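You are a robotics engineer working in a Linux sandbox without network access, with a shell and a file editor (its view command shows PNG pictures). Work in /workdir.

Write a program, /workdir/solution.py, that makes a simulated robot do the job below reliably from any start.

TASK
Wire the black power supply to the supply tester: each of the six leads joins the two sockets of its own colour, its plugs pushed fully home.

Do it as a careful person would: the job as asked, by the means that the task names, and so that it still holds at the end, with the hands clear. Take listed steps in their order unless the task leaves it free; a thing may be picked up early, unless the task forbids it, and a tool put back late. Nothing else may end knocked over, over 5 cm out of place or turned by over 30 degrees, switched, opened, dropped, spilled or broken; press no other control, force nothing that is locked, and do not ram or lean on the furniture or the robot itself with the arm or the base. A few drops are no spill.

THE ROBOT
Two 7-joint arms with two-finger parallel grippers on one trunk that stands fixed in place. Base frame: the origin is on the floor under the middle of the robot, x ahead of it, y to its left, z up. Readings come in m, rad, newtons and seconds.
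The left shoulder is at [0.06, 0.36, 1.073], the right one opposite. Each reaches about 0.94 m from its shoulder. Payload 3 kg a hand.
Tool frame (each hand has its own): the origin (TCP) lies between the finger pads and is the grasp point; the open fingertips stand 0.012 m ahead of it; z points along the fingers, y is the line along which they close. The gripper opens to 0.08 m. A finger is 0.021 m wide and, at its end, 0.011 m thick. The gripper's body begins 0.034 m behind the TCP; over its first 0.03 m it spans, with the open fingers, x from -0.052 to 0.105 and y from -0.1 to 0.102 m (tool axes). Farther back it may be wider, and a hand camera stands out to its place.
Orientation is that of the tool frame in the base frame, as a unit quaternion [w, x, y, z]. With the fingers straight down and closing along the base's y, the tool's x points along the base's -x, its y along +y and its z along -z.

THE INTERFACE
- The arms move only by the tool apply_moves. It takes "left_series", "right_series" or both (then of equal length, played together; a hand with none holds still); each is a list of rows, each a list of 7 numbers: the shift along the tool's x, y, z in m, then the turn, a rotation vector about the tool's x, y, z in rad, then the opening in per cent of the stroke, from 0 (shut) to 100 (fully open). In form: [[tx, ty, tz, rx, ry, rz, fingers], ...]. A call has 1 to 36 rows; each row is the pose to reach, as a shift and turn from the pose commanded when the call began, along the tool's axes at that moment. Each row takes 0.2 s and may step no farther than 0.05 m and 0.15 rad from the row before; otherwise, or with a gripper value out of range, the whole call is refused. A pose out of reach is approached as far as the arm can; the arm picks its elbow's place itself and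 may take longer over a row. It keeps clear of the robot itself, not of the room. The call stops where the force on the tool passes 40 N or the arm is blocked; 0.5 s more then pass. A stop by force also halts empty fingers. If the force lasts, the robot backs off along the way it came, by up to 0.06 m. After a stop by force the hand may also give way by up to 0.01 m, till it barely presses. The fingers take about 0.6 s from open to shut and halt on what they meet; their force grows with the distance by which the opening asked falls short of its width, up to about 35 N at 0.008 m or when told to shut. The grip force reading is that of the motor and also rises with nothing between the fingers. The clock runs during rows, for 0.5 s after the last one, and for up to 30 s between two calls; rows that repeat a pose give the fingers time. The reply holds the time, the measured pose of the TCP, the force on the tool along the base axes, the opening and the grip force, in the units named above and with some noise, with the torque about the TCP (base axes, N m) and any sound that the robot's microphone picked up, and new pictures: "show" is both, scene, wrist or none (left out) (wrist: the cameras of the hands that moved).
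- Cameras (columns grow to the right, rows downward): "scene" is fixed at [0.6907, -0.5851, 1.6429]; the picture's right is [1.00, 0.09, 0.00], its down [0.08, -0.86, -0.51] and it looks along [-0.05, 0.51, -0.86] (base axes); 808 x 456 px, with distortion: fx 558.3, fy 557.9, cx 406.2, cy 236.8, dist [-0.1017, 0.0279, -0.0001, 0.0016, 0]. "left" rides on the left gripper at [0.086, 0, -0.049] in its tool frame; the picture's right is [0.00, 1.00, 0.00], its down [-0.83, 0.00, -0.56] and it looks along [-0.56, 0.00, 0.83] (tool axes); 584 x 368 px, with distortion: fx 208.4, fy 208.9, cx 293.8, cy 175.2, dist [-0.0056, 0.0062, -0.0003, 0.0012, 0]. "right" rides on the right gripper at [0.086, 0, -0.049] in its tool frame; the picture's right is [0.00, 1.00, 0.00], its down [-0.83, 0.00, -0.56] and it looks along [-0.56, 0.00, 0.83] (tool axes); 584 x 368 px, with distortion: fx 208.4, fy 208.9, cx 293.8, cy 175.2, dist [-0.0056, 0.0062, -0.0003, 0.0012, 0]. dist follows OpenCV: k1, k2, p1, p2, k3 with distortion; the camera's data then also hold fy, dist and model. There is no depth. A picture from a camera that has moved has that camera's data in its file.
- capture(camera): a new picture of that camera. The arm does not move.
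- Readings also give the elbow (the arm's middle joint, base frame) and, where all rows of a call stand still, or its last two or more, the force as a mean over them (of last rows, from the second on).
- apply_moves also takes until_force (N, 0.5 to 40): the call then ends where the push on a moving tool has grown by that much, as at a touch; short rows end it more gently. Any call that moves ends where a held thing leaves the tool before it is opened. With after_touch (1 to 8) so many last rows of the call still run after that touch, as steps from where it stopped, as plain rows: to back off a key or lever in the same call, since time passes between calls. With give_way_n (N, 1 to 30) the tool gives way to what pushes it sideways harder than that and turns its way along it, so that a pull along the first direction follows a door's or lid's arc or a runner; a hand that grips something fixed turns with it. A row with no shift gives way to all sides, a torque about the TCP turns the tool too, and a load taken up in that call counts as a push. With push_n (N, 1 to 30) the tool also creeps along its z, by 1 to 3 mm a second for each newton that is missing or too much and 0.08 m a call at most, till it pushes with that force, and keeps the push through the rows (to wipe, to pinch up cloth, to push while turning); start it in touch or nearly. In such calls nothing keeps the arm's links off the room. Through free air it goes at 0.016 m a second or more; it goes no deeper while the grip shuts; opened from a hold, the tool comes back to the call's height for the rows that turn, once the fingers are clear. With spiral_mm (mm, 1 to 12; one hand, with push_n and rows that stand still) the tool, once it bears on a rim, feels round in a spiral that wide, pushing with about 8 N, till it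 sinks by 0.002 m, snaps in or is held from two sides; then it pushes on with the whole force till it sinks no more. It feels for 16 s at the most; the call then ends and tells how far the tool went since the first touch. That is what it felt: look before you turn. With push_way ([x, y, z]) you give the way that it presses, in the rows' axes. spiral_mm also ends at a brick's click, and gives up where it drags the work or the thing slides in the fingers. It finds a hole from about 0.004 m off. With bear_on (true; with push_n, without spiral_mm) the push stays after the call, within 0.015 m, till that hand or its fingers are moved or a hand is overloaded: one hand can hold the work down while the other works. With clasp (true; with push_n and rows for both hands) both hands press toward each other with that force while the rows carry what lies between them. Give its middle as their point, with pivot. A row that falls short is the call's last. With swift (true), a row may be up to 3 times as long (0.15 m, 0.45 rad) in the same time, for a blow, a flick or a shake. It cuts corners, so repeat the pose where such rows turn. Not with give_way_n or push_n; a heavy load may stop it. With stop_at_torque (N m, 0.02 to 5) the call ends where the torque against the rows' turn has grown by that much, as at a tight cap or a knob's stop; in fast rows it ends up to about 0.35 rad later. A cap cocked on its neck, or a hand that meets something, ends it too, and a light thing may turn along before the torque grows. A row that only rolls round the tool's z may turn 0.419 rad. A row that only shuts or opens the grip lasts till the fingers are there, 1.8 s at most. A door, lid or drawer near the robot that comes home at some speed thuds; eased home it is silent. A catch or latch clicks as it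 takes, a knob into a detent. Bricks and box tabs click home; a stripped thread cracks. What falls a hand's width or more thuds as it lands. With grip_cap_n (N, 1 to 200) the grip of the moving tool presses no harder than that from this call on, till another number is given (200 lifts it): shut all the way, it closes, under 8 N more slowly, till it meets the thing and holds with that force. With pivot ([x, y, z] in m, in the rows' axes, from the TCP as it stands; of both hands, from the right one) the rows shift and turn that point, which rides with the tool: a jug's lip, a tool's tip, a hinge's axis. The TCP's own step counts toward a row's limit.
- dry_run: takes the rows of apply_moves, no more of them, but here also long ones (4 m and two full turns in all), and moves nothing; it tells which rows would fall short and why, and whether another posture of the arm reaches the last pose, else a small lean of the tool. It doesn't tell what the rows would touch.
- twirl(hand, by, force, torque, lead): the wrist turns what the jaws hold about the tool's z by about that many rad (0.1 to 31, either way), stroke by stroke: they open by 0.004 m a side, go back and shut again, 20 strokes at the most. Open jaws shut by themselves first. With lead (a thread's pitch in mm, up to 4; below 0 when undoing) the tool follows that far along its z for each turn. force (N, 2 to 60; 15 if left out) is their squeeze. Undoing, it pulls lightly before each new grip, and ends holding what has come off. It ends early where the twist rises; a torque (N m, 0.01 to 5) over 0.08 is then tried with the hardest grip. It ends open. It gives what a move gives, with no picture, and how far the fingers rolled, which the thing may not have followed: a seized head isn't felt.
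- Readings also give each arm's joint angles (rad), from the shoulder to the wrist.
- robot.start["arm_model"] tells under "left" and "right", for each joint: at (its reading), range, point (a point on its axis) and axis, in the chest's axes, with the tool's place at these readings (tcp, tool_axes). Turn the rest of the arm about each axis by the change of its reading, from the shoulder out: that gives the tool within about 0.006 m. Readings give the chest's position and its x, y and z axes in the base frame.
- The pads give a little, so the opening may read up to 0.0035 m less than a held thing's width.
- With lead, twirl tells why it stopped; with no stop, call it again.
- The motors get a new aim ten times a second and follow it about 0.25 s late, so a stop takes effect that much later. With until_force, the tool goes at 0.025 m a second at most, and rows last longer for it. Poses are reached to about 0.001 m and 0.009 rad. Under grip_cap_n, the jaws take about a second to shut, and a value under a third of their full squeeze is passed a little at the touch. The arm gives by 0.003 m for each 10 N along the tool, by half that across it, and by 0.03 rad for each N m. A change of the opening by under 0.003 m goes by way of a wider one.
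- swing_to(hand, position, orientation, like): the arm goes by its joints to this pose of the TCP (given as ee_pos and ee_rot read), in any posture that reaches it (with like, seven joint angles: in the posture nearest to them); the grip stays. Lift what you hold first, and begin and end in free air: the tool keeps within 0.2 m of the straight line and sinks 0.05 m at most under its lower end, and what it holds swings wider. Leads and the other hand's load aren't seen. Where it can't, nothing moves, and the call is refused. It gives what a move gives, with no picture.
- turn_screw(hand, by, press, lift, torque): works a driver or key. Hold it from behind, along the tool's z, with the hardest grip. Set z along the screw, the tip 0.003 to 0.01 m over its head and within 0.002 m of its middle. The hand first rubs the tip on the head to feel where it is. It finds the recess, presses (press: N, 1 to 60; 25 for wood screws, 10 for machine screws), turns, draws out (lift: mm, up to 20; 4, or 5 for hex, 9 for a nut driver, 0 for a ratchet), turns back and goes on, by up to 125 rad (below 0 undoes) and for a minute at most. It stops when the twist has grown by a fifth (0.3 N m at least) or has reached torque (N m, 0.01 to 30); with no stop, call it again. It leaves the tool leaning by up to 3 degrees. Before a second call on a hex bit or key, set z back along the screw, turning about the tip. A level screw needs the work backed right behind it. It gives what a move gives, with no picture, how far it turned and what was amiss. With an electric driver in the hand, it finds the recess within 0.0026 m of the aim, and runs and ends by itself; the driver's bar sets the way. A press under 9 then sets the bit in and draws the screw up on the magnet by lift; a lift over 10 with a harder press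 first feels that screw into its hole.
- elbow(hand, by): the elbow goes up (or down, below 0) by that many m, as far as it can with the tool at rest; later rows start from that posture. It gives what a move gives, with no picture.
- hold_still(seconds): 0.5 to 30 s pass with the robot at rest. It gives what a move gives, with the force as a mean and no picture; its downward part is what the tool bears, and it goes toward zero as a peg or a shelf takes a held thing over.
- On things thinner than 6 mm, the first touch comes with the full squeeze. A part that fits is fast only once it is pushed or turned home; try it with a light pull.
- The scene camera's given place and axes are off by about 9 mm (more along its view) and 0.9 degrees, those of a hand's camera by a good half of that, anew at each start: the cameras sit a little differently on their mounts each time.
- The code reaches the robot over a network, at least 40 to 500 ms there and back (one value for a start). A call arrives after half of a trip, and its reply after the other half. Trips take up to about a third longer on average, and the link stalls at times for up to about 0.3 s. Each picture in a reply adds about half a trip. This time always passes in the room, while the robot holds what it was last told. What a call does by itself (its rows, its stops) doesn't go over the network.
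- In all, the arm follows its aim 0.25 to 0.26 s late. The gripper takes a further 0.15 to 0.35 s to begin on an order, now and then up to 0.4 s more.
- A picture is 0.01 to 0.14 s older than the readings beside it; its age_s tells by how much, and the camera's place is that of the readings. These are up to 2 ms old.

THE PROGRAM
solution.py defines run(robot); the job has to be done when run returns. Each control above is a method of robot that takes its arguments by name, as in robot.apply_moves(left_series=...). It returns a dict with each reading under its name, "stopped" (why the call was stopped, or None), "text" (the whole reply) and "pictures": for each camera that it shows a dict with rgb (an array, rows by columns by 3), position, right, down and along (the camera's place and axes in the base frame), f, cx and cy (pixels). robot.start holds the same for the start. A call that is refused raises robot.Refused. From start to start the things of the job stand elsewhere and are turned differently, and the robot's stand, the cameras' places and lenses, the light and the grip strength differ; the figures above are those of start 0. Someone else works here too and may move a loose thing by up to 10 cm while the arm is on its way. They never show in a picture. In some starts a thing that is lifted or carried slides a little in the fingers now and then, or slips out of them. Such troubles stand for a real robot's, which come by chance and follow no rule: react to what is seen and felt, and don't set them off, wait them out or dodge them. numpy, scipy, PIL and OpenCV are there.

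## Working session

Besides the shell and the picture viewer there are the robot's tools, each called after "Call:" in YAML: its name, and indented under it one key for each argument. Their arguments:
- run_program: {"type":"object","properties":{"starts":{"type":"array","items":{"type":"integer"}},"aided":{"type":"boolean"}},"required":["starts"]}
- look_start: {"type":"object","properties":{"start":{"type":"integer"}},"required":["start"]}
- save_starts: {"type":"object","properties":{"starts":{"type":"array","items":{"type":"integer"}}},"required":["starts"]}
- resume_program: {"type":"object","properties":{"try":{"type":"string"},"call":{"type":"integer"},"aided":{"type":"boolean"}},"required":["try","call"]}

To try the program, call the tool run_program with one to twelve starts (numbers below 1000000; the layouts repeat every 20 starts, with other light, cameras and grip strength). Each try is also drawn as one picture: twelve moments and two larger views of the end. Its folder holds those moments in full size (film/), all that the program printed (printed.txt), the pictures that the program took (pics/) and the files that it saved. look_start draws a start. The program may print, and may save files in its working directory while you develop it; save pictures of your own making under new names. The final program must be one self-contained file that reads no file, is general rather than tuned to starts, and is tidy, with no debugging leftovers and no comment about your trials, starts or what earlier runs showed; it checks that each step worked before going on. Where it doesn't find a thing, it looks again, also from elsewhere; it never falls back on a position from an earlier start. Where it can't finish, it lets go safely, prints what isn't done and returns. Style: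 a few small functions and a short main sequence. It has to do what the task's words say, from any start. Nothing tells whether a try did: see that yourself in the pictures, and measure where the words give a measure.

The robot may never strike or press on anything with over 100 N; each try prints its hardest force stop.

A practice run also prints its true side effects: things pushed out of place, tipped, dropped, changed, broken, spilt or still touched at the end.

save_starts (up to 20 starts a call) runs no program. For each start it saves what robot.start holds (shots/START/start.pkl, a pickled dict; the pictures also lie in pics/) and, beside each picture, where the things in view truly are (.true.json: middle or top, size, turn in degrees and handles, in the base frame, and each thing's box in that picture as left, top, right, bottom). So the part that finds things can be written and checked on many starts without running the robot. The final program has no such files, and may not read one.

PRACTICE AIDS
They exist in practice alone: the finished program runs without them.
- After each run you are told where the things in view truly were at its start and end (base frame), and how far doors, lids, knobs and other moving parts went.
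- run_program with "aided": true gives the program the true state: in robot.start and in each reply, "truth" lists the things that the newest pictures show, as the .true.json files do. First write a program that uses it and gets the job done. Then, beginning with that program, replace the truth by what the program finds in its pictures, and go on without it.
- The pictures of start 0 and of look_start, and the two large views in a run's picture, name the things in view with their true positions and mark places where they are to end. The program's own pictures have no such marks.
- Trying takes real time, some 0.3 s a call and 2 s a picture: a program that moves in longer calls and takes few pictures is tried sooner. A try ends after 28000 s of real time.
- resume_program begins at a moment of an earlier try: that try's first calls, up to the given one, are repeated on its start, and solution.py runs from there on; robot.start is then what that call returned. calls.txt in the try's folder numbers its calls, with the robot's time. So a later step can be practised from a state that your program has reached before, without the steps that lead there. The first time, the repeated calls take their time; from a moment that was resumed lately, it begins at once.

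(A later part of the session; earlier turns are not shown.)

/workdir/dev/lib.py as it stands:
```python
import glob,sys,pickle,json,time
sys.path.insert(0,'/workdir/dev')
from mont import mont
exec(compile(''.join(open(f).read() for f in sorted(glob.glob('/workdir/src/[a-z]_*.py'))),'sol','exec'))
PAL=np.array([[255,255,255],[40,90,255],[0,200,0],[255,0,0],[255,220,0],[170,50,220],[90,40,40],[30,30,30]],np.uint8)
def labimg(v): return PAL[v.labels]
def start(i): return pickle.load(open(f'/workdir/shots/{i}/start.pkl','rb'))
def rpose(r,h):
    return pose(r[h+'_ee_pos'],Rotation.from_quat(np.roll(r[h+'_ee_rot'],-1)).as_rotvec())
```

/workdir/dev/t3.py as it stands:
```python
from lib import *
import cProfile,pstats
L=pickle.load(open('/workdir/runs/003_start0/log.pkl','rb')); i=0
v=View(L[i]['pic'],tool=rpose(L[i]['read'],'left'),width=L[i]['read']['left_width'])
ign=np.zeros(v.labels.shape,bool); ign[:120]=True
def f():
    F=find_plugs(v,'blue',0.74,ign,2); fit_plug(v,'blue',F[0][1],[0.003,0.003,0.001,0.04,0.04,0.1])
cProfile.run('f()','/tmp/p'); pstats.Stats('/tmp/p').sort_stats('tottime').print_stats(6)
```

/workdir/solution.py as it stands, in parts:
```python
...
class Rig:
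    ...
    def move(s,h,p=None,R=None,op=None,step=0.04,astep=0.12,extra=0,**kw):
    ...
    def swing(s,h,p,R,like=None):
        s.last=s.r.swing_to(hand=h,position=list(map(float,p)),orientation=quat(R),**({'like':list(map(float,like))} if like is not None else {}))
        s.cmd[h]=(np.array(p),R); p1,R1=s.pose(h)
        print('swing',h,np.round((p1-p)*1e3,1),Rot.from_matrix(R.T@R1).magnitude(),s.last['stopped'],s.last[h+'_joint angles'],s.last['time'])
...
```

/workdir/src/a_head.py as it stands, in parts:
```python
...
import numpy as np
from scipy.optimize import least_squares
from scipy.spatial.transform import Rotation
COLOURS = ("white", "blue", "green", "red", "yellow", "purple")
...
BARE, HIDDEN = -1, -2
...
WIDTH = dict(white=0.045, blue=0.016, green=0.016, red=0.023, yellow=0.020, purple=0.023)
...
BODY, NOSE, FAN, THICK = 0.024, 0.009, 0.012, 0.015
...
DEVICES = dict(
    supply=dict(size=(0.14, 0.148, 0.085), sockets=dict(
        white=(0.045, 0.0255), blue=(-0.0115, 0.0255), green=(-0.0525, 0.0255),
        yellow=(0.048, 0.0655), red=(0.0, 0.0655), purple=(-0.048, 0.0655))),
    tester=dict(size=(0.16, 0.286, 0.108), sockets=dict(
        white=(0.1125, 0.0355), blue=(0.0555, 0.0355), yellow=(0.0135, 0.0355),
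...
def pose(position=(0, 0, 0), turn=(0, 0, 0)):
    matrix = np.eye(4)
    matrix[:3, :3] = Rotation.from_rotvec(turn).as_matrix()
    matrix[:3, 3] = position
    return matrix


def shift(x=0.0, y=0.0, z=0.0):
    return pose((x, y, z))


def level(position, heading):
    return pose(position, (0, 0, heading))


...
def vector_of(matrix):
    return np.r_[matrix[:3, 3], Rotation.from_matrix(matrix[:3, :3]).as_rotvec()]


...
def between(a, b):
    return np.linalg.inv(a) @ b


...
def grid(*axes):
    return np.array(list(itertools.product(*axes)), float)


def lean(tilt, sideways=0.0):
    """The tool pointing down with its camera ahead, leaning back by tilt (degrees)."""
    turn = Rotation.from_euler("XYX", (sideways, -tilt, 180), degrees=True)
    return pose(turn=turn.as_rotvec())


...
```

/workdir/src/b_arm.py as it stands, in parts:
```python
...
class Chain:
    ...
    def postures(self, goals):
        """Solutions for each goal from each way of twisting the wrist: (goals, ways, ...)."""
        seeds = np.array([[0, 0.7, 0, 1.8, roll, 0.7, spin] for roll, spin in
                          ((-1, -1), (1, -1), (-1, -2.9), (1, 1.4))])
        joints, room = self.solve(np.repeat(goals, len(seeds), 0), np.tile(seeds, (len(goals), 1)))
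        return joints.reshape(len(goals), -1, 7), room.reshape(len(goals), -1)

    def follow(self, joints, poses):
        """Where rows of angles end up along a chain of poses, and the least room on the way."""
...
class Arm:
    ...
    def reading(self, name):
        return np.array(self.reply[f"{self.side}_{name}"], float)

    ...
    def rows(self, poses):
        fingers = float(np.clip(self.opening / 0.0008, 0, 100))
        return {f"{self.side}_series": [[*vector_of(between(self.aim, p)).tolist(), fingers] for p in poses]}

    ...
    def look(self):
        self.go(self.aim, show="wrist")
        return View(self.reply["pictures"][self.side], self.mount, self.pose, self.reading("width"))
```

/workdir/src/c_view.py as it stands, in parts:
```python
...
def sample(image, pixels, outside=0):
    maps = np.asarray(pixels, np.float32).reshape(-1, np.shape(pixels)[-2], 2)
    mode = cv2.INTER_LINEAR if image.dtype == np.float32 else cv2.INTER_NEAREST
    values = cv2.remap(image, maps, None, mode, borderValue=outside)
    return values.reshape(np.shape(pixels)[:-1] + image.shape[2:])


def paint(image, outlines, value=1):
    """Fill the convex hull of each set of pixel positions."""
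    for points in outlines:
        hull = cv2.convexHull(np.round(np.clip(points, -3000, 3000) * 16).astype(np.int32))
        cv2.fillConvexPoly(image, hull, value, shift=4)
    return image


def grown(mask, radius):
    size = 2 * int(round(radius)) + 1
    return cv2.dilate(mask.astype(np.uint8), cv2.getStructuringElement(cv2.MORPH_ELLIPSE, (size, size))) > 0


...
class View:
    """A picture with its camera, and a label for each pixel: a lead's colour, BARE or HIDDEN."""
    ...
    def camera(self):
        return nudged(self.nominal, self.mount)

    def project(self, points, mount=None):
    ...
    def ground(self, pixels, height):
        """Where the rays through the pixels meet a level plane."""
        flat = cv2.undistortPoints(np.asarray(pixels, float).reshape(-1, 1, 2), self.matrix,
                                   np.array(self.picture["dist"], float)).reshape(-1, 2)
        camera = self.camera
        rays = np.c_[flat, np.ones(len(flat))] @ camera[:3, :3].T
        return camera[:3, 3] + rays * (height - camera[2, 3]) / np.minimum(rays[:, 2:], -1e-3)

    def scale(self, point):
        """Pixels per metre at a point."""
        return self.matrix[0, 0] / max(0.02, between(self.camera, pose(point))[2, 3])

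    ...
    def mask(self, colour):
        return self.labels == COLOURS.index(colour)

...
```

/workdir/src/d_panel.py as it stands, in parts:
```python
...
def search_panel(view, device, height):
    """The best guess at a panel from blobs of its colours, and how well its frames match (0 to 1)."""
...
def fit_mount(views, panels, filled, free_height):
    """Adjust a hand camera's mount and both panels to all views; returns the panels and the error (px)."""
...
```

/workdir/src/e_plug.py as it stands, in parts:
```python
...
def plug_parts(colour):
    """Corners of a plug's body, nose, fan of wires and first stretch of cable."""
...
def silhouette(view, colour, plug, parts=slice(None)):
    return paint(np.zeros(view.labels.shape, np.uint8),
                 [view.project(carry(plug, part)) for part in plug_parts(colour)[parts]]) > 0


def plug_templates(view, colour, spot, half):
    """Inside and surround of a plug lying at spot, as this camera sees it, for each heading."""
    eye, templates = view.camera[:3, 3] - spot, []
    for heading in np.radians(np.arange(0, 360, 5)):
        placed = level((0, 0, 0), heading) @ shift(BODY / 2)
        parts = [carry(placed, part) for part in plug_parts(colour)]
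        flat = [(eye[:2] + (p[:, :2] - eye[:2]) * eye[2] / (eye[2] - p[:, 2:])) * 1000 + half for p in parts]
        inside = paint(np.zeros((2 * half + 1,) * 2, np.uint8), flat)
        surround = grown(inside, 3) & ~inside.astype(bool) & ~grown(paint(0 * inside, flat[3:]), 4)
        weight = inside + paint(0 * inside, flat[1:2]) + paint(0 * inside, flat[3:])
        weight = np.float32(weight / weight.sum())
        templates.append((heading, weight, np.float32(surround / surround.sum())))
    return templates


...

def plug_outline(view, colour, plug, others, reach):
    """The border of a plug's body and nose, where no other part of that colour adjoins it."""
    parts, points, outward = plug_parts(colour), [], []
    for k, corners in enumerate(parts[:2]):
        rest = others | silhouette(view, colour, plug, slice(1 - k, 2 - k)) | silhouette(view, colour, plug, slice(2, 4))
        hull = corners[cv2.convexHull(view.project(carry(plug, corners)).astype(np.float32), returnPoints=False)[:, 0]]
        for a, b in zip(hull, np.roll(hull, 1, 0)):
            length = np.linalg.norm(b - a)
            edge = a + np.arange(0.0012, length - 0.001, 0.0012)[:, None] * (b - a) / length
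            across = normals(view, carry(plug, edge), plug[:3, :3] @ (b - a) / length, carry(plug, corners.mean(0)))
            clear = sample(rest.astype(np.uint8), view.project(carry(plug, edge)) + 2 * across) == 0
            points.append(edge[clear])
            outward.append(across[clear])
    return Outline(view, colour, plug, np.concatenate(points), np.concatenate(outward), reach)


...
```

```bash
cd /workdir; python3 - <<'EOF'
s=open('src/e_plug.py').read()
a=s.index('def plug_templates'); b=s.index('def plug_outline')
s=s[:a]+'''class Matcher:
    """Compares the bench round a spot with a plug lying there at any heading, on a 1 mm grid."""

    SIZE, SLACK = 144, 24
    HEADINGS = np.radians(np.arange(0, 360, 5))

    def __init__(self, view, colour, spot):
        self.colour, self.spot = COLOURS.index(colour), spot
        x, y = np.meshgrid(*[(np.arange(self.SIZE) - self.SIZE // 2) / 1000] * 2)
        self.pixels = view.project(spot + np.dstack([x, y, 0 * x]))
        eye, parts, templates = view.camera[:3, 3] - spot, plug_parts(colour), []
        blank = np.zeros(x.shape, np.uint8)
        for heading in self.HEADINGS:
            placed = level((0, 0, 0), heading) @ shift(BODY / 2)
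            flat = [(eye[:2] + (p[:, :2] - eye[:2]) * eye[2] / (eye[2] - p[:, 2:])) * 1000 + self.SIZE // 2
                    for p in (carry(placed, part) for part in parts)]
            inside, nose, cable = (paint(blank.copy(), shapes) for shapes in (flat, flat[1:2], flat[3:]))
            surround = grown(inside, 3) & (inside == 0) & ~grown(cable, 4)
            inside += nose + cable
            templates.append((0.6 * inside / inside.sum(), 0.4 * surround / surround.sum()))
        self.spectra = np.conj(fft.rfft2(np.float32(templates)))

    def best(self, labels):
        """The score (1 is a perfect match) and the pose of the best match."""
        patch = sample(labels, self.pixels, HIDDEN)
        own = np.float32(patch == self.colour)
        evidence = fft.rfft2(np.float32([own - (patch == BARE), (patch != HIDDEN) - 2 * own]))
        scores = fft.irfft2((self.spectra * evidence).sum(1))
        offsets = np.arange(-self.SLACK, self.SLACK + 1)
        scores = scores[:, offsets][:, :, offsets]
        k, row, column = np.unravel_index(np.argmax(scores), scores.shape)
        middle = self.spot + np.array([offsets[column], offsets[row], 0]) / 1000
        return scores.max(), level(middle, self.HEADINGS[k]) @ shift(BODY / 2)


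def find_plugs(view, colour, height, ignore, count):
    """Up to count plugs of a colour that lie on the bench, as (score, pose), outside the ignored pixels."""
    labels = np.where(ignore, HIDDEN, view.labels).astype(np.int16)
    own = np.float32(labels == COLOURS.index(colour))
    size = view.scale((*view.camera[:2, 3], height)) * min(WIDTH[colour], 0.03)
    blobs = cv2.GaussianBlur(own, (0, 0), 0.3 * size)
    blobs -= 0.7 * cv2.GaussianBlur(np.float32(view.mask(colour)), (0, 0), 1.2 * size)
    matchers, found = [], []
    while len(matchers) < count + 3 and blobs.max() > 0.22:
        at = cv2.minMaxLoc(blobs)[3]
        cv2.circle(blobs, at, int(size), 0, -1)
        matchers.append(Matcher(view, colour, view.ground([at], height + THICK / 2)[0]))
    while matchers and len(found) < count:
        score, plug = max((matcher.best(labels) for matcher in matchers), key=lambda match: match[0])
        if score < 0.5:
            break
        found.append((score, plug))
        labels[grown(silhouette(view, colour, plug), 1)] = HIDDEN
    return found


'''+s[b:]
open('src/e_plug.py','w').write(s)
s=open('src/a_head.py').read()
s=s.replace("from scipy.optimize","from scipy import fft\nfrom scipy.optimize")
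open('src/a_head.py','w').write(s)
EOF
python3 dev/t3.py | tail -12 | head -6
cat > dev/hook.py <<'EOF'

# ================================================================ DEV HOOKS
import pickle as _pickle, time as _time, traceback as _tb
LOG = []
NOW = {}
_View_init = View.__init__
def _init(self, picture, mount=np.zeros(6), tool=None, width=0.08):
    _View_init(self, picture, mount, tool, width)
    self.index = len(LOG)
    LOG.append(dict(pic=picture, mount=mount, tool=tool, width=width, truth=NOW.get('truth'), tag='>'.join(f.name for f in _tb.extract_stack()[-5:-1]), time=NOW.get('time'), call=NOW.get('n')))
View.__init__ = _init
def note(*a):
    print('[%s %.0f v%d]' % (NOW.get('n'), NOW.get('time', 0), len(LOG) - 1), *[np.round(x, 4) if isinstance(x, (np.ndarray, float)) else x for x in a])
class Spy:
    def __init__(self, robot):
        self.r, self.start, self.Refused = robot, robot.start, robot.Refused
        NOW.update(n=0, time=robot.start['time'], truth=robot.start.get('truth'))
    def __getattr__(self, name):
        def call(**kw):
            r = getattr(self.r, name)(**kw)
            NOW['n'] += 1
            NOW['time'] = r.get('time', NOW['time'])
            if r.get('truth'): NOW['truth'] = r['truth']
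            if name != 'dry_run' and (r.get('stopped') or r.get('heard')):
                note('  ', name, r.get('heard'), str(r.get('stopped'))[:110], [l[:80] for l in r['text'].split('\n') if 'first touch' in l])
            return r
        return call
_run = run
def run(robot):
    t = _time.process_time()
    try:
        _run(Spy(robot))
    except Exception:
        print(_tb.format_exc())
    finally:
        note('cpu', _time.process_time() - t)
        for e in LOG:
            e['pic'] = dict(e['pic'], rgb=cv2.imencode('.png', e['pic']['rgb'])[1])
        _pickle.dump(LOG, open('log.pkl', 'wb'))
EOF
cat > dev/e4.py <<'EOF'
def run(robot):
    arms={s:Arm(robot,s) for s in ('left','right')}
    views=[View(robot.start['pictures'][s],a.mount,a.pose) for s,a in arms.items()]
    P={d:max((search_panel(v,d,0.74) for v in views),key=lambda m:m[1])[0] for d in DEVICES}
    T=P['tester']; note(vector_of(T))
    park={'left':(0.25,0.5,1.15),'right':(0.35,-0.55,1.15)}
    for side,other in (('left','right'),('right','left')):
        a,b=arms[side],arms[other]
        g=b.pose.copy(); g[:3,3]=park[other]; b.move(g); note('parked',other,b.pose[:3,3],b.reading('joint angles'))
        V=[]
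        y0=0.16 if side=='left' else 0.05
        for x,y,z,h,t in [(-0.17,y0,0.22,0,30),(-0.16,y0+0.05,0.13,-20,45),(-0.16,y0-0.05,0.13,20,45),(-0.15,y0,0.10,0,55),(-0.16,y0-0.12,0.2,0,30)]:
            goal=T@level((x,y,z),np.radians(h))@lean(t)
            q,room=a.chain.postures(goal[None]); k=np.argmax(room[0]); note(side,room[0],q[0,k].round(1))
            if room[0,k]<0: continue
            qf,least=a.chain.follow(a.reading('joint angles')[None],[a.pose,goal]); note('follow',least,qf[0].round(1))
            r=robot.dry_run(**a.rows([goal])); note({k:v for k,v in r.items()})
            try:
                if least[0]>0.1: a.go(goal,rest=1)
                else: a.swing(goal,q[0,k])
            except Setback as e: note(e); continue
            V.append(a.look()); note('at',vector_of(between(goal,a.pose)),a.reading('joint angles').round(1))
        P2={d:max((search_panel(v,d,0.74) for v in V),key=lambda m:m[1])[0] for d in DEVICES}
        P2,e=fit_mount(V,P2,set(),True); note(side,'mount',a.mount,e,[vector_of(p).round(4) for p in P2.values()])
        a.move(shift(z=0.1)@a.aim)
EOF
cat > dev/mk <<'EOF'
#!/bin/bash
cd /workdir; cat src/[a-z]_*.py "$@" dev/hook.py > solution.py
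EOF
dev/mk dev/e4.py
```

```text
   Ordered by: internal time
   List reduced from 286 to 6 due to restriction <6>

   ncalls  tottime  percall  cumtime  percall filename:lineno(function)
       15    0.288    0.019    0.289    0.019 {built-in method scipy.fft._pocketfft.pypocketfft.r2c}
        5    0.271    0.054    0.725    0.145 sol:489(__init__)
```

Call:
run_program:
  starts: [0,16]
  aided: true

```text
start 0: the program ran to its end; ended at 81 s after 34 calls; force stops 0; side effects: none; picture: runs/005_start0/film.png
truly, at the start (base frame, m): white lead middle [0.411, 0.011, 0.744]; white plug middle [0.492, 0.112, 0.747], turned -54.0 degrees; white plug middle [0.533, 0.056, 0.747], turned -54.0 degrees; red lead middle [0.492, -0.114, 0.745]; red plug middle [0.549, -0.003, 0.747], turned -36.0 degrees; red plug middle [0.57, -0.021, 0.748], turned -29.0 degrees; blue lead middle [0.533, -0.125, 0.745]; blue plug middle [0.636, -0.053, 0.747], turned -64.0 degrees; blue plug middle [0.648, -0.089, 0.747], turned -61.0 degrees; purple lead middle [0.671, -0.201, 0.743]; purple plug middle [0.725, -0.088, 0.747], turned -36.0 degrees; purple plug middle [0.763, -0.116, 0.747], turned -36.0 degrees; yellow lead middle [0.739, -0.285, 0.743]; yellow plug middle [0.789, -0.171, 0.747], turned -34.0 degrees; yellow plug middle [0.826, -0.195, 0.747], turned -34.0 degrees; green lead middle [0.817, -0.351, 0.743]
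truly, at the end (base frame, m): white lead middle [0.411, 0.011, 0.744]; white plug middle [0.492, 0.112, 0.747], turned -54.0 degrees; white plug middle [0.533, 0.056, 0.747], turned -54.0 degrees; red lead middle [0.492, -0.114, 0.745]; red plug middle [0.549, -0.003, 0.747], turned -36.0 degrees; red plug middle [0.57, -0.021, 0.748], turned -29.0 degrees; blue lead middle [0.533, -0.125, 0.745]; blue plug middle [0.636, -0.053, 0.747], turned -64.0 degrees; blue plug middle [0.648, -0.089, 0.747], turned -61.0 degrees; purple lead middle [0.671, -0.201, 0.743]; purple plug middle [0.725, -0.088, 0.747], turned -36.0 degrees; purple plug middle [0.763, -0.116, 0.747], turned -36.0 degrees; yellow lead middle [0.739, -0.285, 0.743]; yellow plug middle [0.789, -0.171, 0.747], turned -34.0 degrees; yellow plug middle [0.826, -0.195, 0.747], turned -34.0 degrees; green lead middle [0.817, -0.351, 0.743]
056, 0.747], 'size': [0.045, 0.015, 0.043], 'yaw': -54.0, 'tilt': 90, 'foot_top_z': [0.74, 0.755]}, {'name': 'red lead', 'centre': [0.492, -0.114, 0.745], 'corners': [[0.458, -0.192, 0.742], [0.559, -0.041, 0.749], [0.536, -0.021, 0.747], [0.429, -0.171, 0.742]], 'top_z': 0.75}, {'name': 'red plug', 'centre': [0.549, -0.003, 0.747], 'size': [0.023, 0.015, 0.043], 'yaw': -36.0, 'tilt': 90, 'foot_top_z': [0.74, 0.755]}, {'name': 'red plug', 'centre': [0.57, -0.021, 0.748], 'size': [0.023, 0.015, 0.043], 'yaw': -29.0, 'tilt': 87, 'foot_top_z': [0.74, 0.757]}, {'name': 'blue lead', 'centre': [0.533, -0.125, 0.745], 'corners': [[0.629, -0.1, 0.747], [0.615, -0.063, 0.748], [0.448, -0.148, 0.745], [0.458, -0.173, 0.747]], 'top_z': 0.748}, {'name': 'blue plug', 'centre': [0.636, -0.053, 0.747], 'size': [0.016, 0.015, 0.043], 'yaw': -64.0, 'tilt': 90, 'foot_top_z': [0.74, 0.755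]}, {'name': 'blue plug', 'centre': [0.648, -0.089, 0.747], 'size': [0.016, 0.015, 0.043], 'yaw': -61.0, 'tilt': 90, 'foot_top_z': [0.74, 0.755]}, {'name': 'purple lead', 'centre': [0.671, -0.201, 0.743], 'corners': [[0.637, -0.279, 0.742], [0.75, -0.134, 0.747], [0.712, -0.106, 0.747], [0.607, -0.257, 0.742]], 'top_z': 0.748}, {'name': 'purple plug', 'centre': [0.725, -0.088, 0.747], 'size': [0.023, 0.015, 0.043], 'yaw': -36.0, 'tilt': 90, 'foot_top_z': [0.74, 0.755]}, {'name': 'purple plug', 'centre': [0.763, -0.116, 0.747], 'size': [0.023, 0.015, 0.043], 'yaw': -36.0, 'tilt': 90, 'foot_top_z': [0.74, 0.755]}, {'name': 'yellow lead', 'centre': [0.739, -0.285, 0.743], 'corners': [[0.708, -0.364, 0.742], [0.813, -0.214, 0.747], [0.777, -0.19, 0.747], [0.679, -0.35, 0.742]], 'top_z': 0.748}, {'name': 'yellow plug', 'centre': [0.789, -0.171, 0.747], 'size': [0.02, 0.015, 0.043], 'yaw': -34.0, 'tilt': 90, 'foot_top_z': [0.74, 0.755]}, {'name': 'yellow plug', 'centre': [0.826, -0.195, 0.747], 'size': [0.02, 0.015, 0.043], 'yaw': -34.0, 'tilt': 90, 'foot_top_z': [0.74, 0.755]}, {'name': 'green lead', 'centre': [0.817, -0.351, 0.743], 'corners': [[0.771, -0.428, 0.742], [0.892, -0.279, 0.747], [0.857, -0.261, 0.747], [0.752, -0.409, 0.742]], 'top_z': 0.748}], 'pictures': {}}
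[33 71 v11] at [ 0.0002 -0.0003 -0.0014 -0.0014 -0.0034  0.0011] [ 0.3  0.4 -0.2  2.   0.9  0.5  1.8]
[33 71 v11] right mount [ 0.0054  0.0061 -0.009   0.0026 -0.0094 -0.0045] 0.1577 [array([0.6016, 0.0969, 0.7392, 0.    , 0.    , 0.8028]), array([ 0.7865, -0.0755,  0.7392,  0.    ,  0.    ,  0.8071])]
[34 80 v11] cpu 17.4814

start 16: the program ran to its end; ended at 51 s after 28 calls; force stops 0; side effects: none; picture: runs/005_start16/film.png
truly, at the start (base frame, m): white lead middle [0.396, 0.162, 0.744]; white plug middle [0.391, 0.292, 0.747], turned -13.0 degrees; white plug middle [0.458, 0.276, 0.747], turned -13.0 degrees; red lead middle [0.51, 0.223, 0.743]; red plug middle [0.474, 0.343, 0.747], turned -8.0 degrees; red plug middle [0.521, 0.337, 0.747], turned -8.0 degrees; blue lead middle [0.645, 0.204, 0.743]; blue plug middle [0.586, 0.313, 0.747], turned 20.0 degrees; blue plug middle [0.623, 0.326, 0.747], turned 20.0 degrees; purple lead middle [0.74, 0.222, 0.745]; purple plug middle [0.68, 0.331, 0.747], turned 17.0 degrees; purple plug middle [0.722, 0.347, 0.747], turned 19.0 degrees; yellow lead middle [0.797, 0.221, 0.744]; yellow plug middle [0.777, 0.344, 0.747], turned -1.0 degrees; yellow plug middle [0.817, 0.344, 0.747], turned 0.0 degrees; green lead middle [0.869, 0.206, 0.743]
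truly, at the end (base frame, m): white lead middle [0.396, 0.162, 0.744]; white plug middle [0.391, 0.292, 0.747], turned -13.0 degrees; white plug middle [0.458, 0.276, 0.747], turned -13.0 degrees; red lead middle [0.51, 0.223, 0.743]; red plug middle [0.474, 0.343, 0.747], turned -8.0 degrees; red plug middle [0.521, 0.337, 0.747], turned -8.0 degrees; blue lead middle [0.645, 0.204, 0.743]; blue plug middle [0.586, 0.313, 0.747], turned 20.0 degrees; blue plug middle [0.623, 0.326, 0.747], turned 20.0 degrees; purple lead middle [0.74, 0.222, 0.745]; purple plug middle [0.68, 0.331, 0.747], turned 17.0 degrees; purple plug middle [0.722, 0.347, 0.747], turned 19.0 degrees; yellow lead middle [0.797, 0.221, 0.744]; yellow plug middle [0.777, 0.344, 0.747], turned -1.0 degrees; yellow plug middle [0.817, 0.344, 0.747], turned 0.0 degrees; green lead middle [0.869, 0.206, 0.743]
[0.045, 0.015, 0.043], 'yaw': -13.0, 'tilt': 90, 'foot_top_z': [0.74, 0.755]}, {'name': 'red lead', 'centre': [0.51, 0.223, 0.743], 'corners': [[0.532, 0.14, 0.742], [0.518, 0.315, 0.747], [0.471, 0.321, 0.747], [0.501, 0.138, 0.742]], 'top_z': 0.748}, {'name': 'red plug', 'centre': [0.474, 0.343, 0.747], 'size': [0.023, 0.015, 0.043], 'yaw': -8.0, 'tilt': 90, 'foot_top_z': [0.74, 0.755]}, {'name': 'red plug', 'centre': [0.521, 0.337, 0.747], 'size': [0.023, 0.015, 0.043], 'yaw': -8.0, 'tilt': 90, 'foot_top_z': [0.74, 0.755]}, {'name': 'blue lead', 'centre': [0.645, 0.204, 0.743], 'corners': [[0.687, 0.127, 0.742], [0.631, 0.305, 0.747], [0.593, 0.292, 0.747], [0.662, 0.117, 0.742]], 'top_z': 0.748}, {'name': 'blue plug', 'centre': [0.586, 0.313, 0.747], 'size': [0.016, 0.015, 0.043], 'yaw': 20.0, 'tilt': 90, 'foot_top_z': [0.74, 0.755]}, {'name': 'blue plug', 'centre': [0.623, 0.326, 0.747],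 'size': [0.016, 0.015, 0.043], 'yaw': 20.0, 'tilt': 90, 'foot_top_z': [0.74, 0.755]}, {'name': 'purple lead', 'centre': [0.74, 0.222, 0.745], 'corners': [[0.784, 0.151, 0.743], [0.729, 0.326, 0.747], [0.686, 0.31, 0.747], [0.75, 0.138, 0.742]], 'top_z': 0.748}, {'name': 'purple plug', 'centre': [0.68, 0.331, 0.747], 'size': [0.023, 0.015, 0.043], 'yaw': 17.0, 'tilt': 90, 'foot_top_z': [0.74, 0.755]}, {'name': 'purple plug', 'centre': [0.722, 0.347, 0.747], 'size': [0.023, 0.015, 0.043], 'yaw': 19.0, 'tilt': 90, 'foot_top_z': [0.74, 0.755]}, {'name': 'yellow lead', 'centre': [0.797, 0.221, 0.744], 'corners': [[0.812, 0.135, 0.746], [0.817, 0.322, 0.748], [0.777, 0.321, 0.747], [0.78, 0.139, 0.748]], 'top_z': 0.748}, {'name': 'yellow plug', 'centre': [0.777, 0.344, 0.747], 'size': [0.02, 0.015, 0.043], 'yaw': -1.0, 'tilt': 90, 'foot_top_z': [0.74, 0.755]}, {'name': 'yellow plug', 'centre': [0.817, 0.344, 0.747], 'size': [0.02, 0.015, 0.043], 'yaw': 0.0, 'tilt': 90, 'foot_top_z': [0.74, 0.755]}, {'name': 'green lead', 'centre': [0.869, 0.206, 0.743], 'corners': [[0.919, 0.295, 0.747], [0.881, 0.307, 0.747], [0.829, 0.128, 0.742], [0.855, 0.119, 0.742]], 'top_z': 0.748}], 'pictures': {}}
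[27 45 v9] at [ 0.0008 -0.0011 -0.0004 -0.0013  0.0003 -0.0007] [ 0.7  1.2 -0.   1.   1.3  0.7  1.3]
[27 45 v9] right [-1. -1. -1. -1.] [ 0.3  1.3  0.8  0.7 -0.4  1.  -3.6]
[27 45 v9] right mount [-0.0026 -0.0014 -0.0074  0.007  -0.0032 -0.0076] 0.1314 [array([0.4642, 0.4049, 0.7413, 0.    , 0.    , 1.5805]), array([0.7105, 0.3893, 0.7413, 0.    , 0.    , 1.5823])]
[28 51 v9] cpu 12.6607
```

```bash
cd /workdir; for d in $(ls -d runs/*|tail -2); do echo $d; cut -c1-330 $d/printed.txt; done
```

```text
runs/005_start0
[0 0 v1] [ 0.7764 -0.0793  0.74    0.      0.      0.8029]
[1 2 v1] parked right [ 0.3485 -0.5486  1.1476] [-0.185 -0.724 -0.312  2.501 -0.208  1.344 -0.377]
[1 2 v1] left [ 1.1848  1.197   1.1892 -1.    ] [ 0.9  0.5 -0.1  1.7 -0.6  1.1 -1.2]
[1 2 v1] follow [0.8208] [ 0.7  0.5  0.2  1.7 -0.7  1.1 -1.1]
[2 2 v1] {'stopped': None, 'text': 'every row is in reach', 'every row is in reach': '', 'truth': [{'name': 'white lead', 'centre': [0.411, 0.011, 0.744], 'corners': [[0.514, 0.043, 0.747], [0.474, 0.099, 0.747], [0.333, -0.018, 0.743], [0.367, -0.056, 0.743]], 'top_z': 0.748}, {'name': 'white plug', 'centre': [0.492, 0.112, 0.7
[4 9 v2] at [-0.0004  0.0003 -0.0001  0.0025 -0.     -0.0025] [ 0.6  0.5  0.3  1.7 -0.8  1.2 -1.1]
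[4 9 v2] left [ 1.0128  0.9939  1.0107 -1.    ] [ 0.7  0.5  0.1  2.  -1.2  0.9 -0.9]
[4 9 v2] follow [1.0134] [ 0.7  0.5  0.2  2.  -1.2  0.9 -0.9]
[5 9 v2] {'stopped': None, 'text': 'every row is in reach', 'every row is in reach': '', 'truth': [{'name': 'white lead', 'centre': [0.411, 0.011, 0.744], 'corners': [[0.514, 0.043, 0.747], [0.474, 0.099, 0.747], [0.333, -0.018, 0.743], [0.367, -0.056, 0.743]], 'top_z': 0.748}, {'name': 'white plug', 'centre': [0.492, 0.112, 0.7
[7 13 v3] at [ 0.0007  0.0008 -0.0011  0.0011 -0.0017 -0.0021] [ 0.7  0.5  0.2  2.  -1.3  0.9 -0.9]
[7 13 v3] left [ 0.528   0.5434  0.5339 -1.    ] [ 1.   1.  -0.1  1.  -0.6  1.5 -0.9]
[7 13 v3] follow [0.5274] [ 0.9  1.   0.1  1.  -0.8  1.6 -0.9]
[8 13 v3] {'stopped': None, 'text': 'every row is in reach', 'every row is in reach': '', 'truth': [{'name': 'white lead', 'centre': [0.411, 0.011, 0.744], 'corners': [[0.514, 0.043, 0.747], [0.474, 0.099, 0.747], [0.333, -0.018, 0.743], [0.367, -0.056, 0.743]], 'top_z': 0.748}, {'name': 'white plug', 'centre': [0.492, 0.112, 0.
[10 17 v4] at [ 0.001   0.0007  0.0001 -0.0024 -0.0014 -0.0005] [ 0.8  1.   0.2  1.  -0.8  1.6 -0.8]
[10 17 v4] left [ 0.9231  0.9114  0.927  -1.    ] [ 0.9  0.8  0.   1.6 -1.   1.3 -0.8]
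[10 17 v4] follow [0.8321] [ 0.9  0.8  0.1  1.6 -1.1  1.3 -0.8]
[11 17 v4] {'stopped': None, 'text': 'every row is in reach', 'every row is in reach': '', 'truth': [{'name': 'white lead', 'centre': [0.411, 0.011, 0.744], 'corners': [[0.514, 0.043, 0.747], [0.474, 0.099, 0.747], [0.333, -0.018, 0.743], [0.367, -0.056, 0.743]], 'top_z': 0.748}, {'name': 'white plug', 'centre': [0.492, 0.112, 0
[13 21 v5] at [ 0.0007 -0.0026  0.0004 -0.003  -0.0013  0.0001] [ 0.8  0.8  0.1  1.6 -1.1  1.3 -0.8]
[13 21 v5] left [ 0.42    0.4341  0.4262 -1.    ] [ 0.9  1.  -0.1  0.9 -0.5  1.3 -1.3]
[13 21 v5] follow [0.4161] [ 0.7  1.   0.2  0.9 -0.7  1.4 -1.3]
[14 21 v5] {'stopped': None, 'text': 'every row is in reach', 'every row is in reach': '', 'truth': [{'name': 'white lead', 'centre': [0.411, 0.011, 0.744], 'corners': [[0.514, 0.043, 0.747], [0.474, 0.099, 0.747], [0.333, -0.018, 0.743], [0.367, -0.056, 0.743]], 'top_z': 0.748}, {'name': 'white plug', 'centre': [0.492, 0.112, 0
[16 25 v6] at [ 0.0015  0.0003  0.0025  0.0003 -0.0006 -0.0012] [ 0.7  1.   0.3  0.9 -0.8  1.4 -1.3]
[16 25 v6] left mount [ 0.001   0.0048 -0.0074  0.0057  0.0051  0.0139] 0.1835 [array([0.5999, 0.097 , 0.7412, 0.    , 0.    , 0.8049]), array([ 0.7852, -0.0747,  0.7412,  0.    ,  0.    ,  0.8099])]
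[18 41 v6] parked left [0.2511 0.5003 1.1497] [ 0.154 -1.662 -0.346  2.948 -0.756  1.499 -2.295]
[18 41 v6] right [0.1695 0.1945 0.1967 0.1872] [-1.   0.6  1.2  2.3 -0.7  0.3 -3.2]
[18 41 v6] follow [0.1031] [0.2 0.2 0.2 2.3 0.8 0.3 2. ]
[19 41 v6] {'stopped': None, 'text': 'every row is in reach', 'every row is in reach': '', 'truth': [{'name': 'white lead', 'centre': [0.411, 0.011, 0.744], 'corners': [[0.514, 0.043, 0.747], [0.474, 0.099, 0.747], [0.333, -0.018, 0.743], [0.367, -0.056, 0.743]], 'top_z': 0.748}, {'name': 'white plug', 'centre': [0.492, 0.112, 0
[21 47 v7] at [ 0.0003  0.0005 -0.0005  0.0007 -0.0008 -0.0029] [0.1 0.2 0.3 2.3 0.7 0.3 2. ]
[21 47 v7] right [ 0.2699  0.2357 -1.      0.2544] [-0.4  0.6  0.8  2.1 -2.6  0.2 -0.9]
[21 47 v7] follow [0.0967] [ 0.8  0.4 -0.3  2.1  2.8  0.2  0.5]
[22 47 v7] {'stopped': None, 'text': 'every row is in reach', 'every row is in reach': '', 'truth': [{'name': 'white lead', 'centre': [0.411, 0.011, 0.744], 'corners': [[0.514, 0.043, 0.747], [0.474, 0.099, 0.747], [0.333, -0.018, 0.743], [0.367, -0.056, 0.743]], 'top_z': 0.748}, {'name': 'white plug', 'centre': [0.492, 0.112, 0
[24 55 v8] at [-0.0002 -0.0001 -0.0002 -0.0012  0.0023  0.0011] [-0.4  0.5  0.8  2.2 -2.6  0.2 -0.9]
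[24 55 v8] right [-1.      0.9757  0.0551  0.9735] [ 0.2  0.5 -0.   2.1  1.4  0.6  0.9]
[24 55 v8] follow [-1.] [-0.4  0.9  0.5  1.5 -2.5 -0.6 -1.8]
[25 55 v8] {'stopped': None, 'text': 'every row is in reach', 'every row is in reach': '', 'truth': [{'name': 'white lead', 'centre': [0.411, 0.011, 0.744], 'corners': [[0.514, 0.043, 0.747], [0.474, 0.099, 0.747], [0.333, -0.018, 0.743], [0.367, -0.056, 0.743]], 'top_z': 0.748}, {'name': 'white plug', 'centre': [0.492, 0.112, 0
[27 64 v9] at [-0.0004 -0.0002 -0.0001  0.0002 -0.0002 -0.0024] [0.2 0.5 0.  2.1 1.4 0.6 0.9]
[27 64 v9] right [ 0.3074  0.5746 -1.      0.5738] [0.2 0.5 0.1 2.1 2.3 0.5 0.4]
[27 64 v9] follow [0.5759] [0.2 0.5 0.1 2.1 2.3 0.5 0.4]
[28 64 v9] {'stopped': None, 'text': 'every row is in reach', 'every row is in reach': '', 'truth': [{'name': 'white lead', 'centre': [0.411, 0.011, 0.744], 'corners': [[0.514, 0.043, 0.747], [0.474, 0.099, 0.747], [0.333, -0.018, 0.743], [0.367, -0.056, 0.743]], 'top_z': 0.748}, {'name': 'white plug', 'centre': [0.492, 0.112, 0
[30 67 v10] at [ 0.0005  0.0011 -0.0019  0.0002 -0.0026 -0.0003] [0.2 0.5 0.1 2.1 2.3 0.5 0.5]
[30 67 v10] right [0.2429 0.346  0.2588 0.3272] [ 0.5  0.4 -0.3  2.   1.   0.5  1.7]
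[30 67 v10] follow [0.2928] [ 0.3  0.4 -0.1  2.   0.9  0.5  1.8]
[31 67 v10] {'stopped': None, 'text': 'every row is in reach', 'every row is in reach': '', 'truth': [{'name': 'white lead', 'centre': [0.411, 0.011, 0.744], 'corners': [[0.514, 0.043, 0.747], [0.474, 0.099, 0.747], [0.333, -0.018, 0.743], [0.367, -0.056, 0.743]], 'top_z': 0.748}, {'name': 'white plug', 'centre': [0.492, 0.112, 
[33 71 v11] at [ 0.0002 -0.0003 -0.0014 -0.0014 -0.0034  0.0011] [ 0.3  0.4 -0.2  2.   0.9  0.5  1.8]
[33 71 v11] right mount [ 0.0054  0.0061 -0.009   0.0026 -0.0094 -0.0045] 0.1577 [array([0.6016, 0.0969, 0.7392, 0.    , 0.    , 0.8028]), array([ 0.7865, -0.0755,  0.7392,  0.    ,  0.    ,  0.8071])]
[34 80 v11] cpu 17.4814
runs/005_start16
[0 0 v1] [0.7184 0.3957 0.74   0.     0.     1.5708]
[1 5 v1] parked right [ 0.3482 -0.548   1.1506] [ 0.173 -0.84  -0.565  2.478 -0.414  1.433 -0.166]
[1 5 v1] left [ 0.884   0.8798  0.8821 -1.    ] [ 0.3  0.2  0.1  2.2 -0.6  1.1 -0.8]
[1 5 v1] follow [0.3822] [ 0.2  0.2  0.2  2.2 -0.6  1.1 -0.8]
[2 5 v1] {'stopped': None, 'text': 'every row is in reach', 'every row is in reach': '', 'truth': [{'name': 'white lead', 'centre': [0.396, 0.162, 0.744], 'corners': [[0.453, 0.254, 0.747], [0.386, 0.27, 0.747], [0.356, 0.089, 0.743], [0.407, 0.082, 0.743]], 'top_z': 0.748}, {'name': 'white plug', 'centre': [0.391, 0.292, 0.747]
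[4 9 v2] at [ 0.0015 -0.0002  0.      0.0017  0.0044 -0.001 ] [ 0.1  0.2  0.4  2.1 -0.6  1.1 -0.8]
[4 9 v2] left [ 0.6509  0.6423  0.6489 -1.    ] [ 0.4  0.2  0.1  2.4 -1.   1.  -0.6]
[4 9 v2] follow [0.6555] [ 0.2  0.2  0.3  2.4 -1.1  1.  -0.6]
[5 9 v2] {'stopped': None, 'text': 'every row is in reach', 'every row is in reach': '', 'truth': [{'name': 'white lead', 'centre': [0.396, 0.162, 0.744], 'corners': [[0.453, 0.254, 0.747], [0.386, 0.27, 0.747], [0.356, 0.089, 0.743], [0.407, 0.082, 0.743]], 'top_z': 0.748}, {'name': 'white plug', 'centre': [0.391, 0.292, 0.747]
[7 12 v3] at [ 0.0017 -0.0001 -0.0009 -0.0024 -0.0001  0.0021] [ 0.2  0.2  0.3  2.4 -1.1  1.  -0.6]
[7 12 v3] left [ 1.1008  1.0932  1.101  -1.    ] [ 0.5  0.6 -0.1  1.7 -0.5  1.4 -0.6]
[7 12 v3] follow [0.8524] [ 0.3  0.6  0.2  1.7 -0.6  1.5 -0.5]
[8 12 v3] {'stopped': None, 'text': 'every row is in reach', 'every row is in reach': '', 'truth': [{'name': 'white lead', 'centre': [0.396, 0.162, 0.744], 'corners': [[0.453, 0.254, 0.747], [0.386, 0.27, 0.747], [0.356, 0.089, 0.743], [0.407, 0.082, 0.743]], 'top_z': 0.748}, {'name': 'white plug', 'centre': [0.391, 0.292, 0.747
[10 15 v4] at [0.0002 0.0008 0.     0.0003 0.0003 0.003 ] [ 0.2  0.6  0.3  1.7 -0.7  1.5 -0.5]
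[10 15 v4] left [ 1.023   1.0067  1.0176 -1.    ] [ 0.5  0.6  0.   2.  -0.9  1.3 -0.5]
[10 15 v4] follow [1.0305] [ 0.3  0.6  0.2  2.  -0.9  1.4 -0.5]
[11 15 v4] {'stopped': None, 'text': 'every row is in reach', 'every row is in reach': '', 'truth': [{'name': 'white lead', 'centre': [0.396, 0.162, 0.744], 'corners': [[0.453, 0.254, 0.747], [0.386, 0.27, 0.747], [0.356, 0.089, 0.743], [0.407, 0.082, 0.743]], 'top_z': 0.748}, {'name': 'white plug', 'centre': [0.391, 0.292, 0.74
[13 18 v5] at [-0.0009  0.0004  0.0006  0.0019 -0.0016  0.0026] [ 0.3  0.6  0.2  2.  -1.   1.4 -0.5]
[13 18 v5] left [ 1.2325  1.2217  1.2381 -1.    ] [ 0.4  0.5 -0.   1.7 -0.5  1.2 -1. ]
[13 18 v5] follow [1.1402] [ 0.1  0.5  0.2  1.7 -0.7  1.2 -0.9]
[14 18 v5] {'stopped': None, 'text': 'every row is in reach', 'every row is in reach': '', 'truth': [{'name': 'white lead', 'centre': [0.396, 0.162, 0.744], 'corners': [[0.453, 0.254, 0.747], [0.386, 0.27, 0.747], [0.356, 0.089, 0.743], [0.407, 0.082, 0.743]], 'top_z': 0.748}, {'name': 'white plug', 'centre': [0.391, 0.292, 0.74
[16 21 v6] at [ 0.0002  0.0005  0.0013 -0.0017 -0.0018  0.001 ] [ 0.1  0.5  0.3  1.7 -0.7  1.2 -0.9]
[16 21 v6] left mount [-0.0013 -0.0011 -0.0014  0.011  -0.0068 -0.0059] 0.1756 [array([0.4617, 0.4054, 0.7409, 0.    , 0.    , 1.5803]), array([0.7082, 0.3898, 0.7409, 0.    , 0.    , 1.5828])]
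[18 33 v6] parked left [0.2505 0.5002 1.1491] [-0.14  -1.279 -0.047  2.855 -0.562  1.487 -1.702]
[18 33 v6] right [-1.      0.1641 -1.      0.1532] [ 0.9  1.  -0.4  1.   0.9  1.   1.9]
[18 33 v6] follow [0.0992] [ 0.8  1.  -0.1  1.   0.6  0.9  2. ]
[19 33 v6] {'stopped': None, 'text': 'every row is in reach', 'every row is in reach': '', 'truth': [{'name': 'white lead', 'centre': [0.396, 0.162, 0.744], 'corners': [[0.453, 0.254, 0.747], [0.386, 0.27, 0.747], [0.356, 0.089, 0.743], [0.407, 0.082, 0.743]], 'top_z': 0.748}, {'name': 'white plug', 'centre': [0.391, 0.292, 0.74
[21 39 v7] at [-0.0003 -0.0002  0.0004  0.0014  0.0013  0.0004] [ 0.9  1.  -0.4  1.   0.8  1.   1.9]
[21 39 v7] right [-1.      0.4332  0.4408  0.422 ] [ 0.2  1.2  0.8  1.4 -0.9  0.2 -3.2]
[21 39 v7] follow [0.2546] [ 1.   0.9 -0.1  1.4  1.3  0.3  1.6]
[22 39 v7] {'stopped': None, 'text': 'every row is in reach', 'every row is in reach': '', 'truth': [{'name': 'white lead', 'centre': [0.396, 0.162, 0.744], 'corners': [[0.453, 0.254, 0.747], [0.386, 0.27, 0.747], [0.356, 0.089, 0.743], [0.407, 0.082, 0.743]], 'top_z': 0.748}, {'name': 'white plug', 'centre': [0.391, 0.292, 0.74
[24 42 v8] at [-0.     -0.0006  0.0003 -0.003   0.0021  0.0006] [ 0.9  0.9 -0.1  1.4  1.4  0.3  1.6]
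[24 42 v8] right [-1. -1. -1. -1.] [0.5 1.5 0.5 0.3 0.2 1.2 1.7]
[24 42 v8] right [-1.      0.4928 -1.      0.4987] [0.6 1.2 0.1 1.  1.2 0.7 1.4]
[24 42 v8] follow [0.489] [ 0.7  1.2 -0.   1.   1.3  0.7  1.3]
[25 42 v8] {'stopped': None, 'text': 'every row is in reach', 'every row is in reach': '', 'truth': [{'name': 'white lead', 'centre': [0.396, 0.162, 0.744], 'corners': [[0.453, 0.254, 0.747], [0.386, 0.27, 0.747], [0.356, 0.089, 0.743], [0.407, 0.082, 0.743]], 'top_z': 0.748}, {'name': 'white plug', 'centre': [0.391, 0.292, 0.74
[27 45 v9] at [ 0.0008 -0.0011 -0.0004 -0.0013  0.0003 -0.0007] [ 0.7  1.2 -0.   1.   1.3  0.7  1.3]
[27 45 v9] right [-1. -1. -1. -1.] [ 0.3  1.3  0.8  0.7 -0.4  1.  -3.6]
[27 45 v9] right mount [-0.0026 -0.0014 -0.0074  0.007  -0.0032 -0.0076] 0.1314 [array([0.4642, 0.4049, 0.7413, 0.    , 0.    , 1.5805]), array([0.7105, 0.3893, 0.7413, 0.    , 0.    , 1.5823])]
[28 51 v9] cpu 12.6607
```

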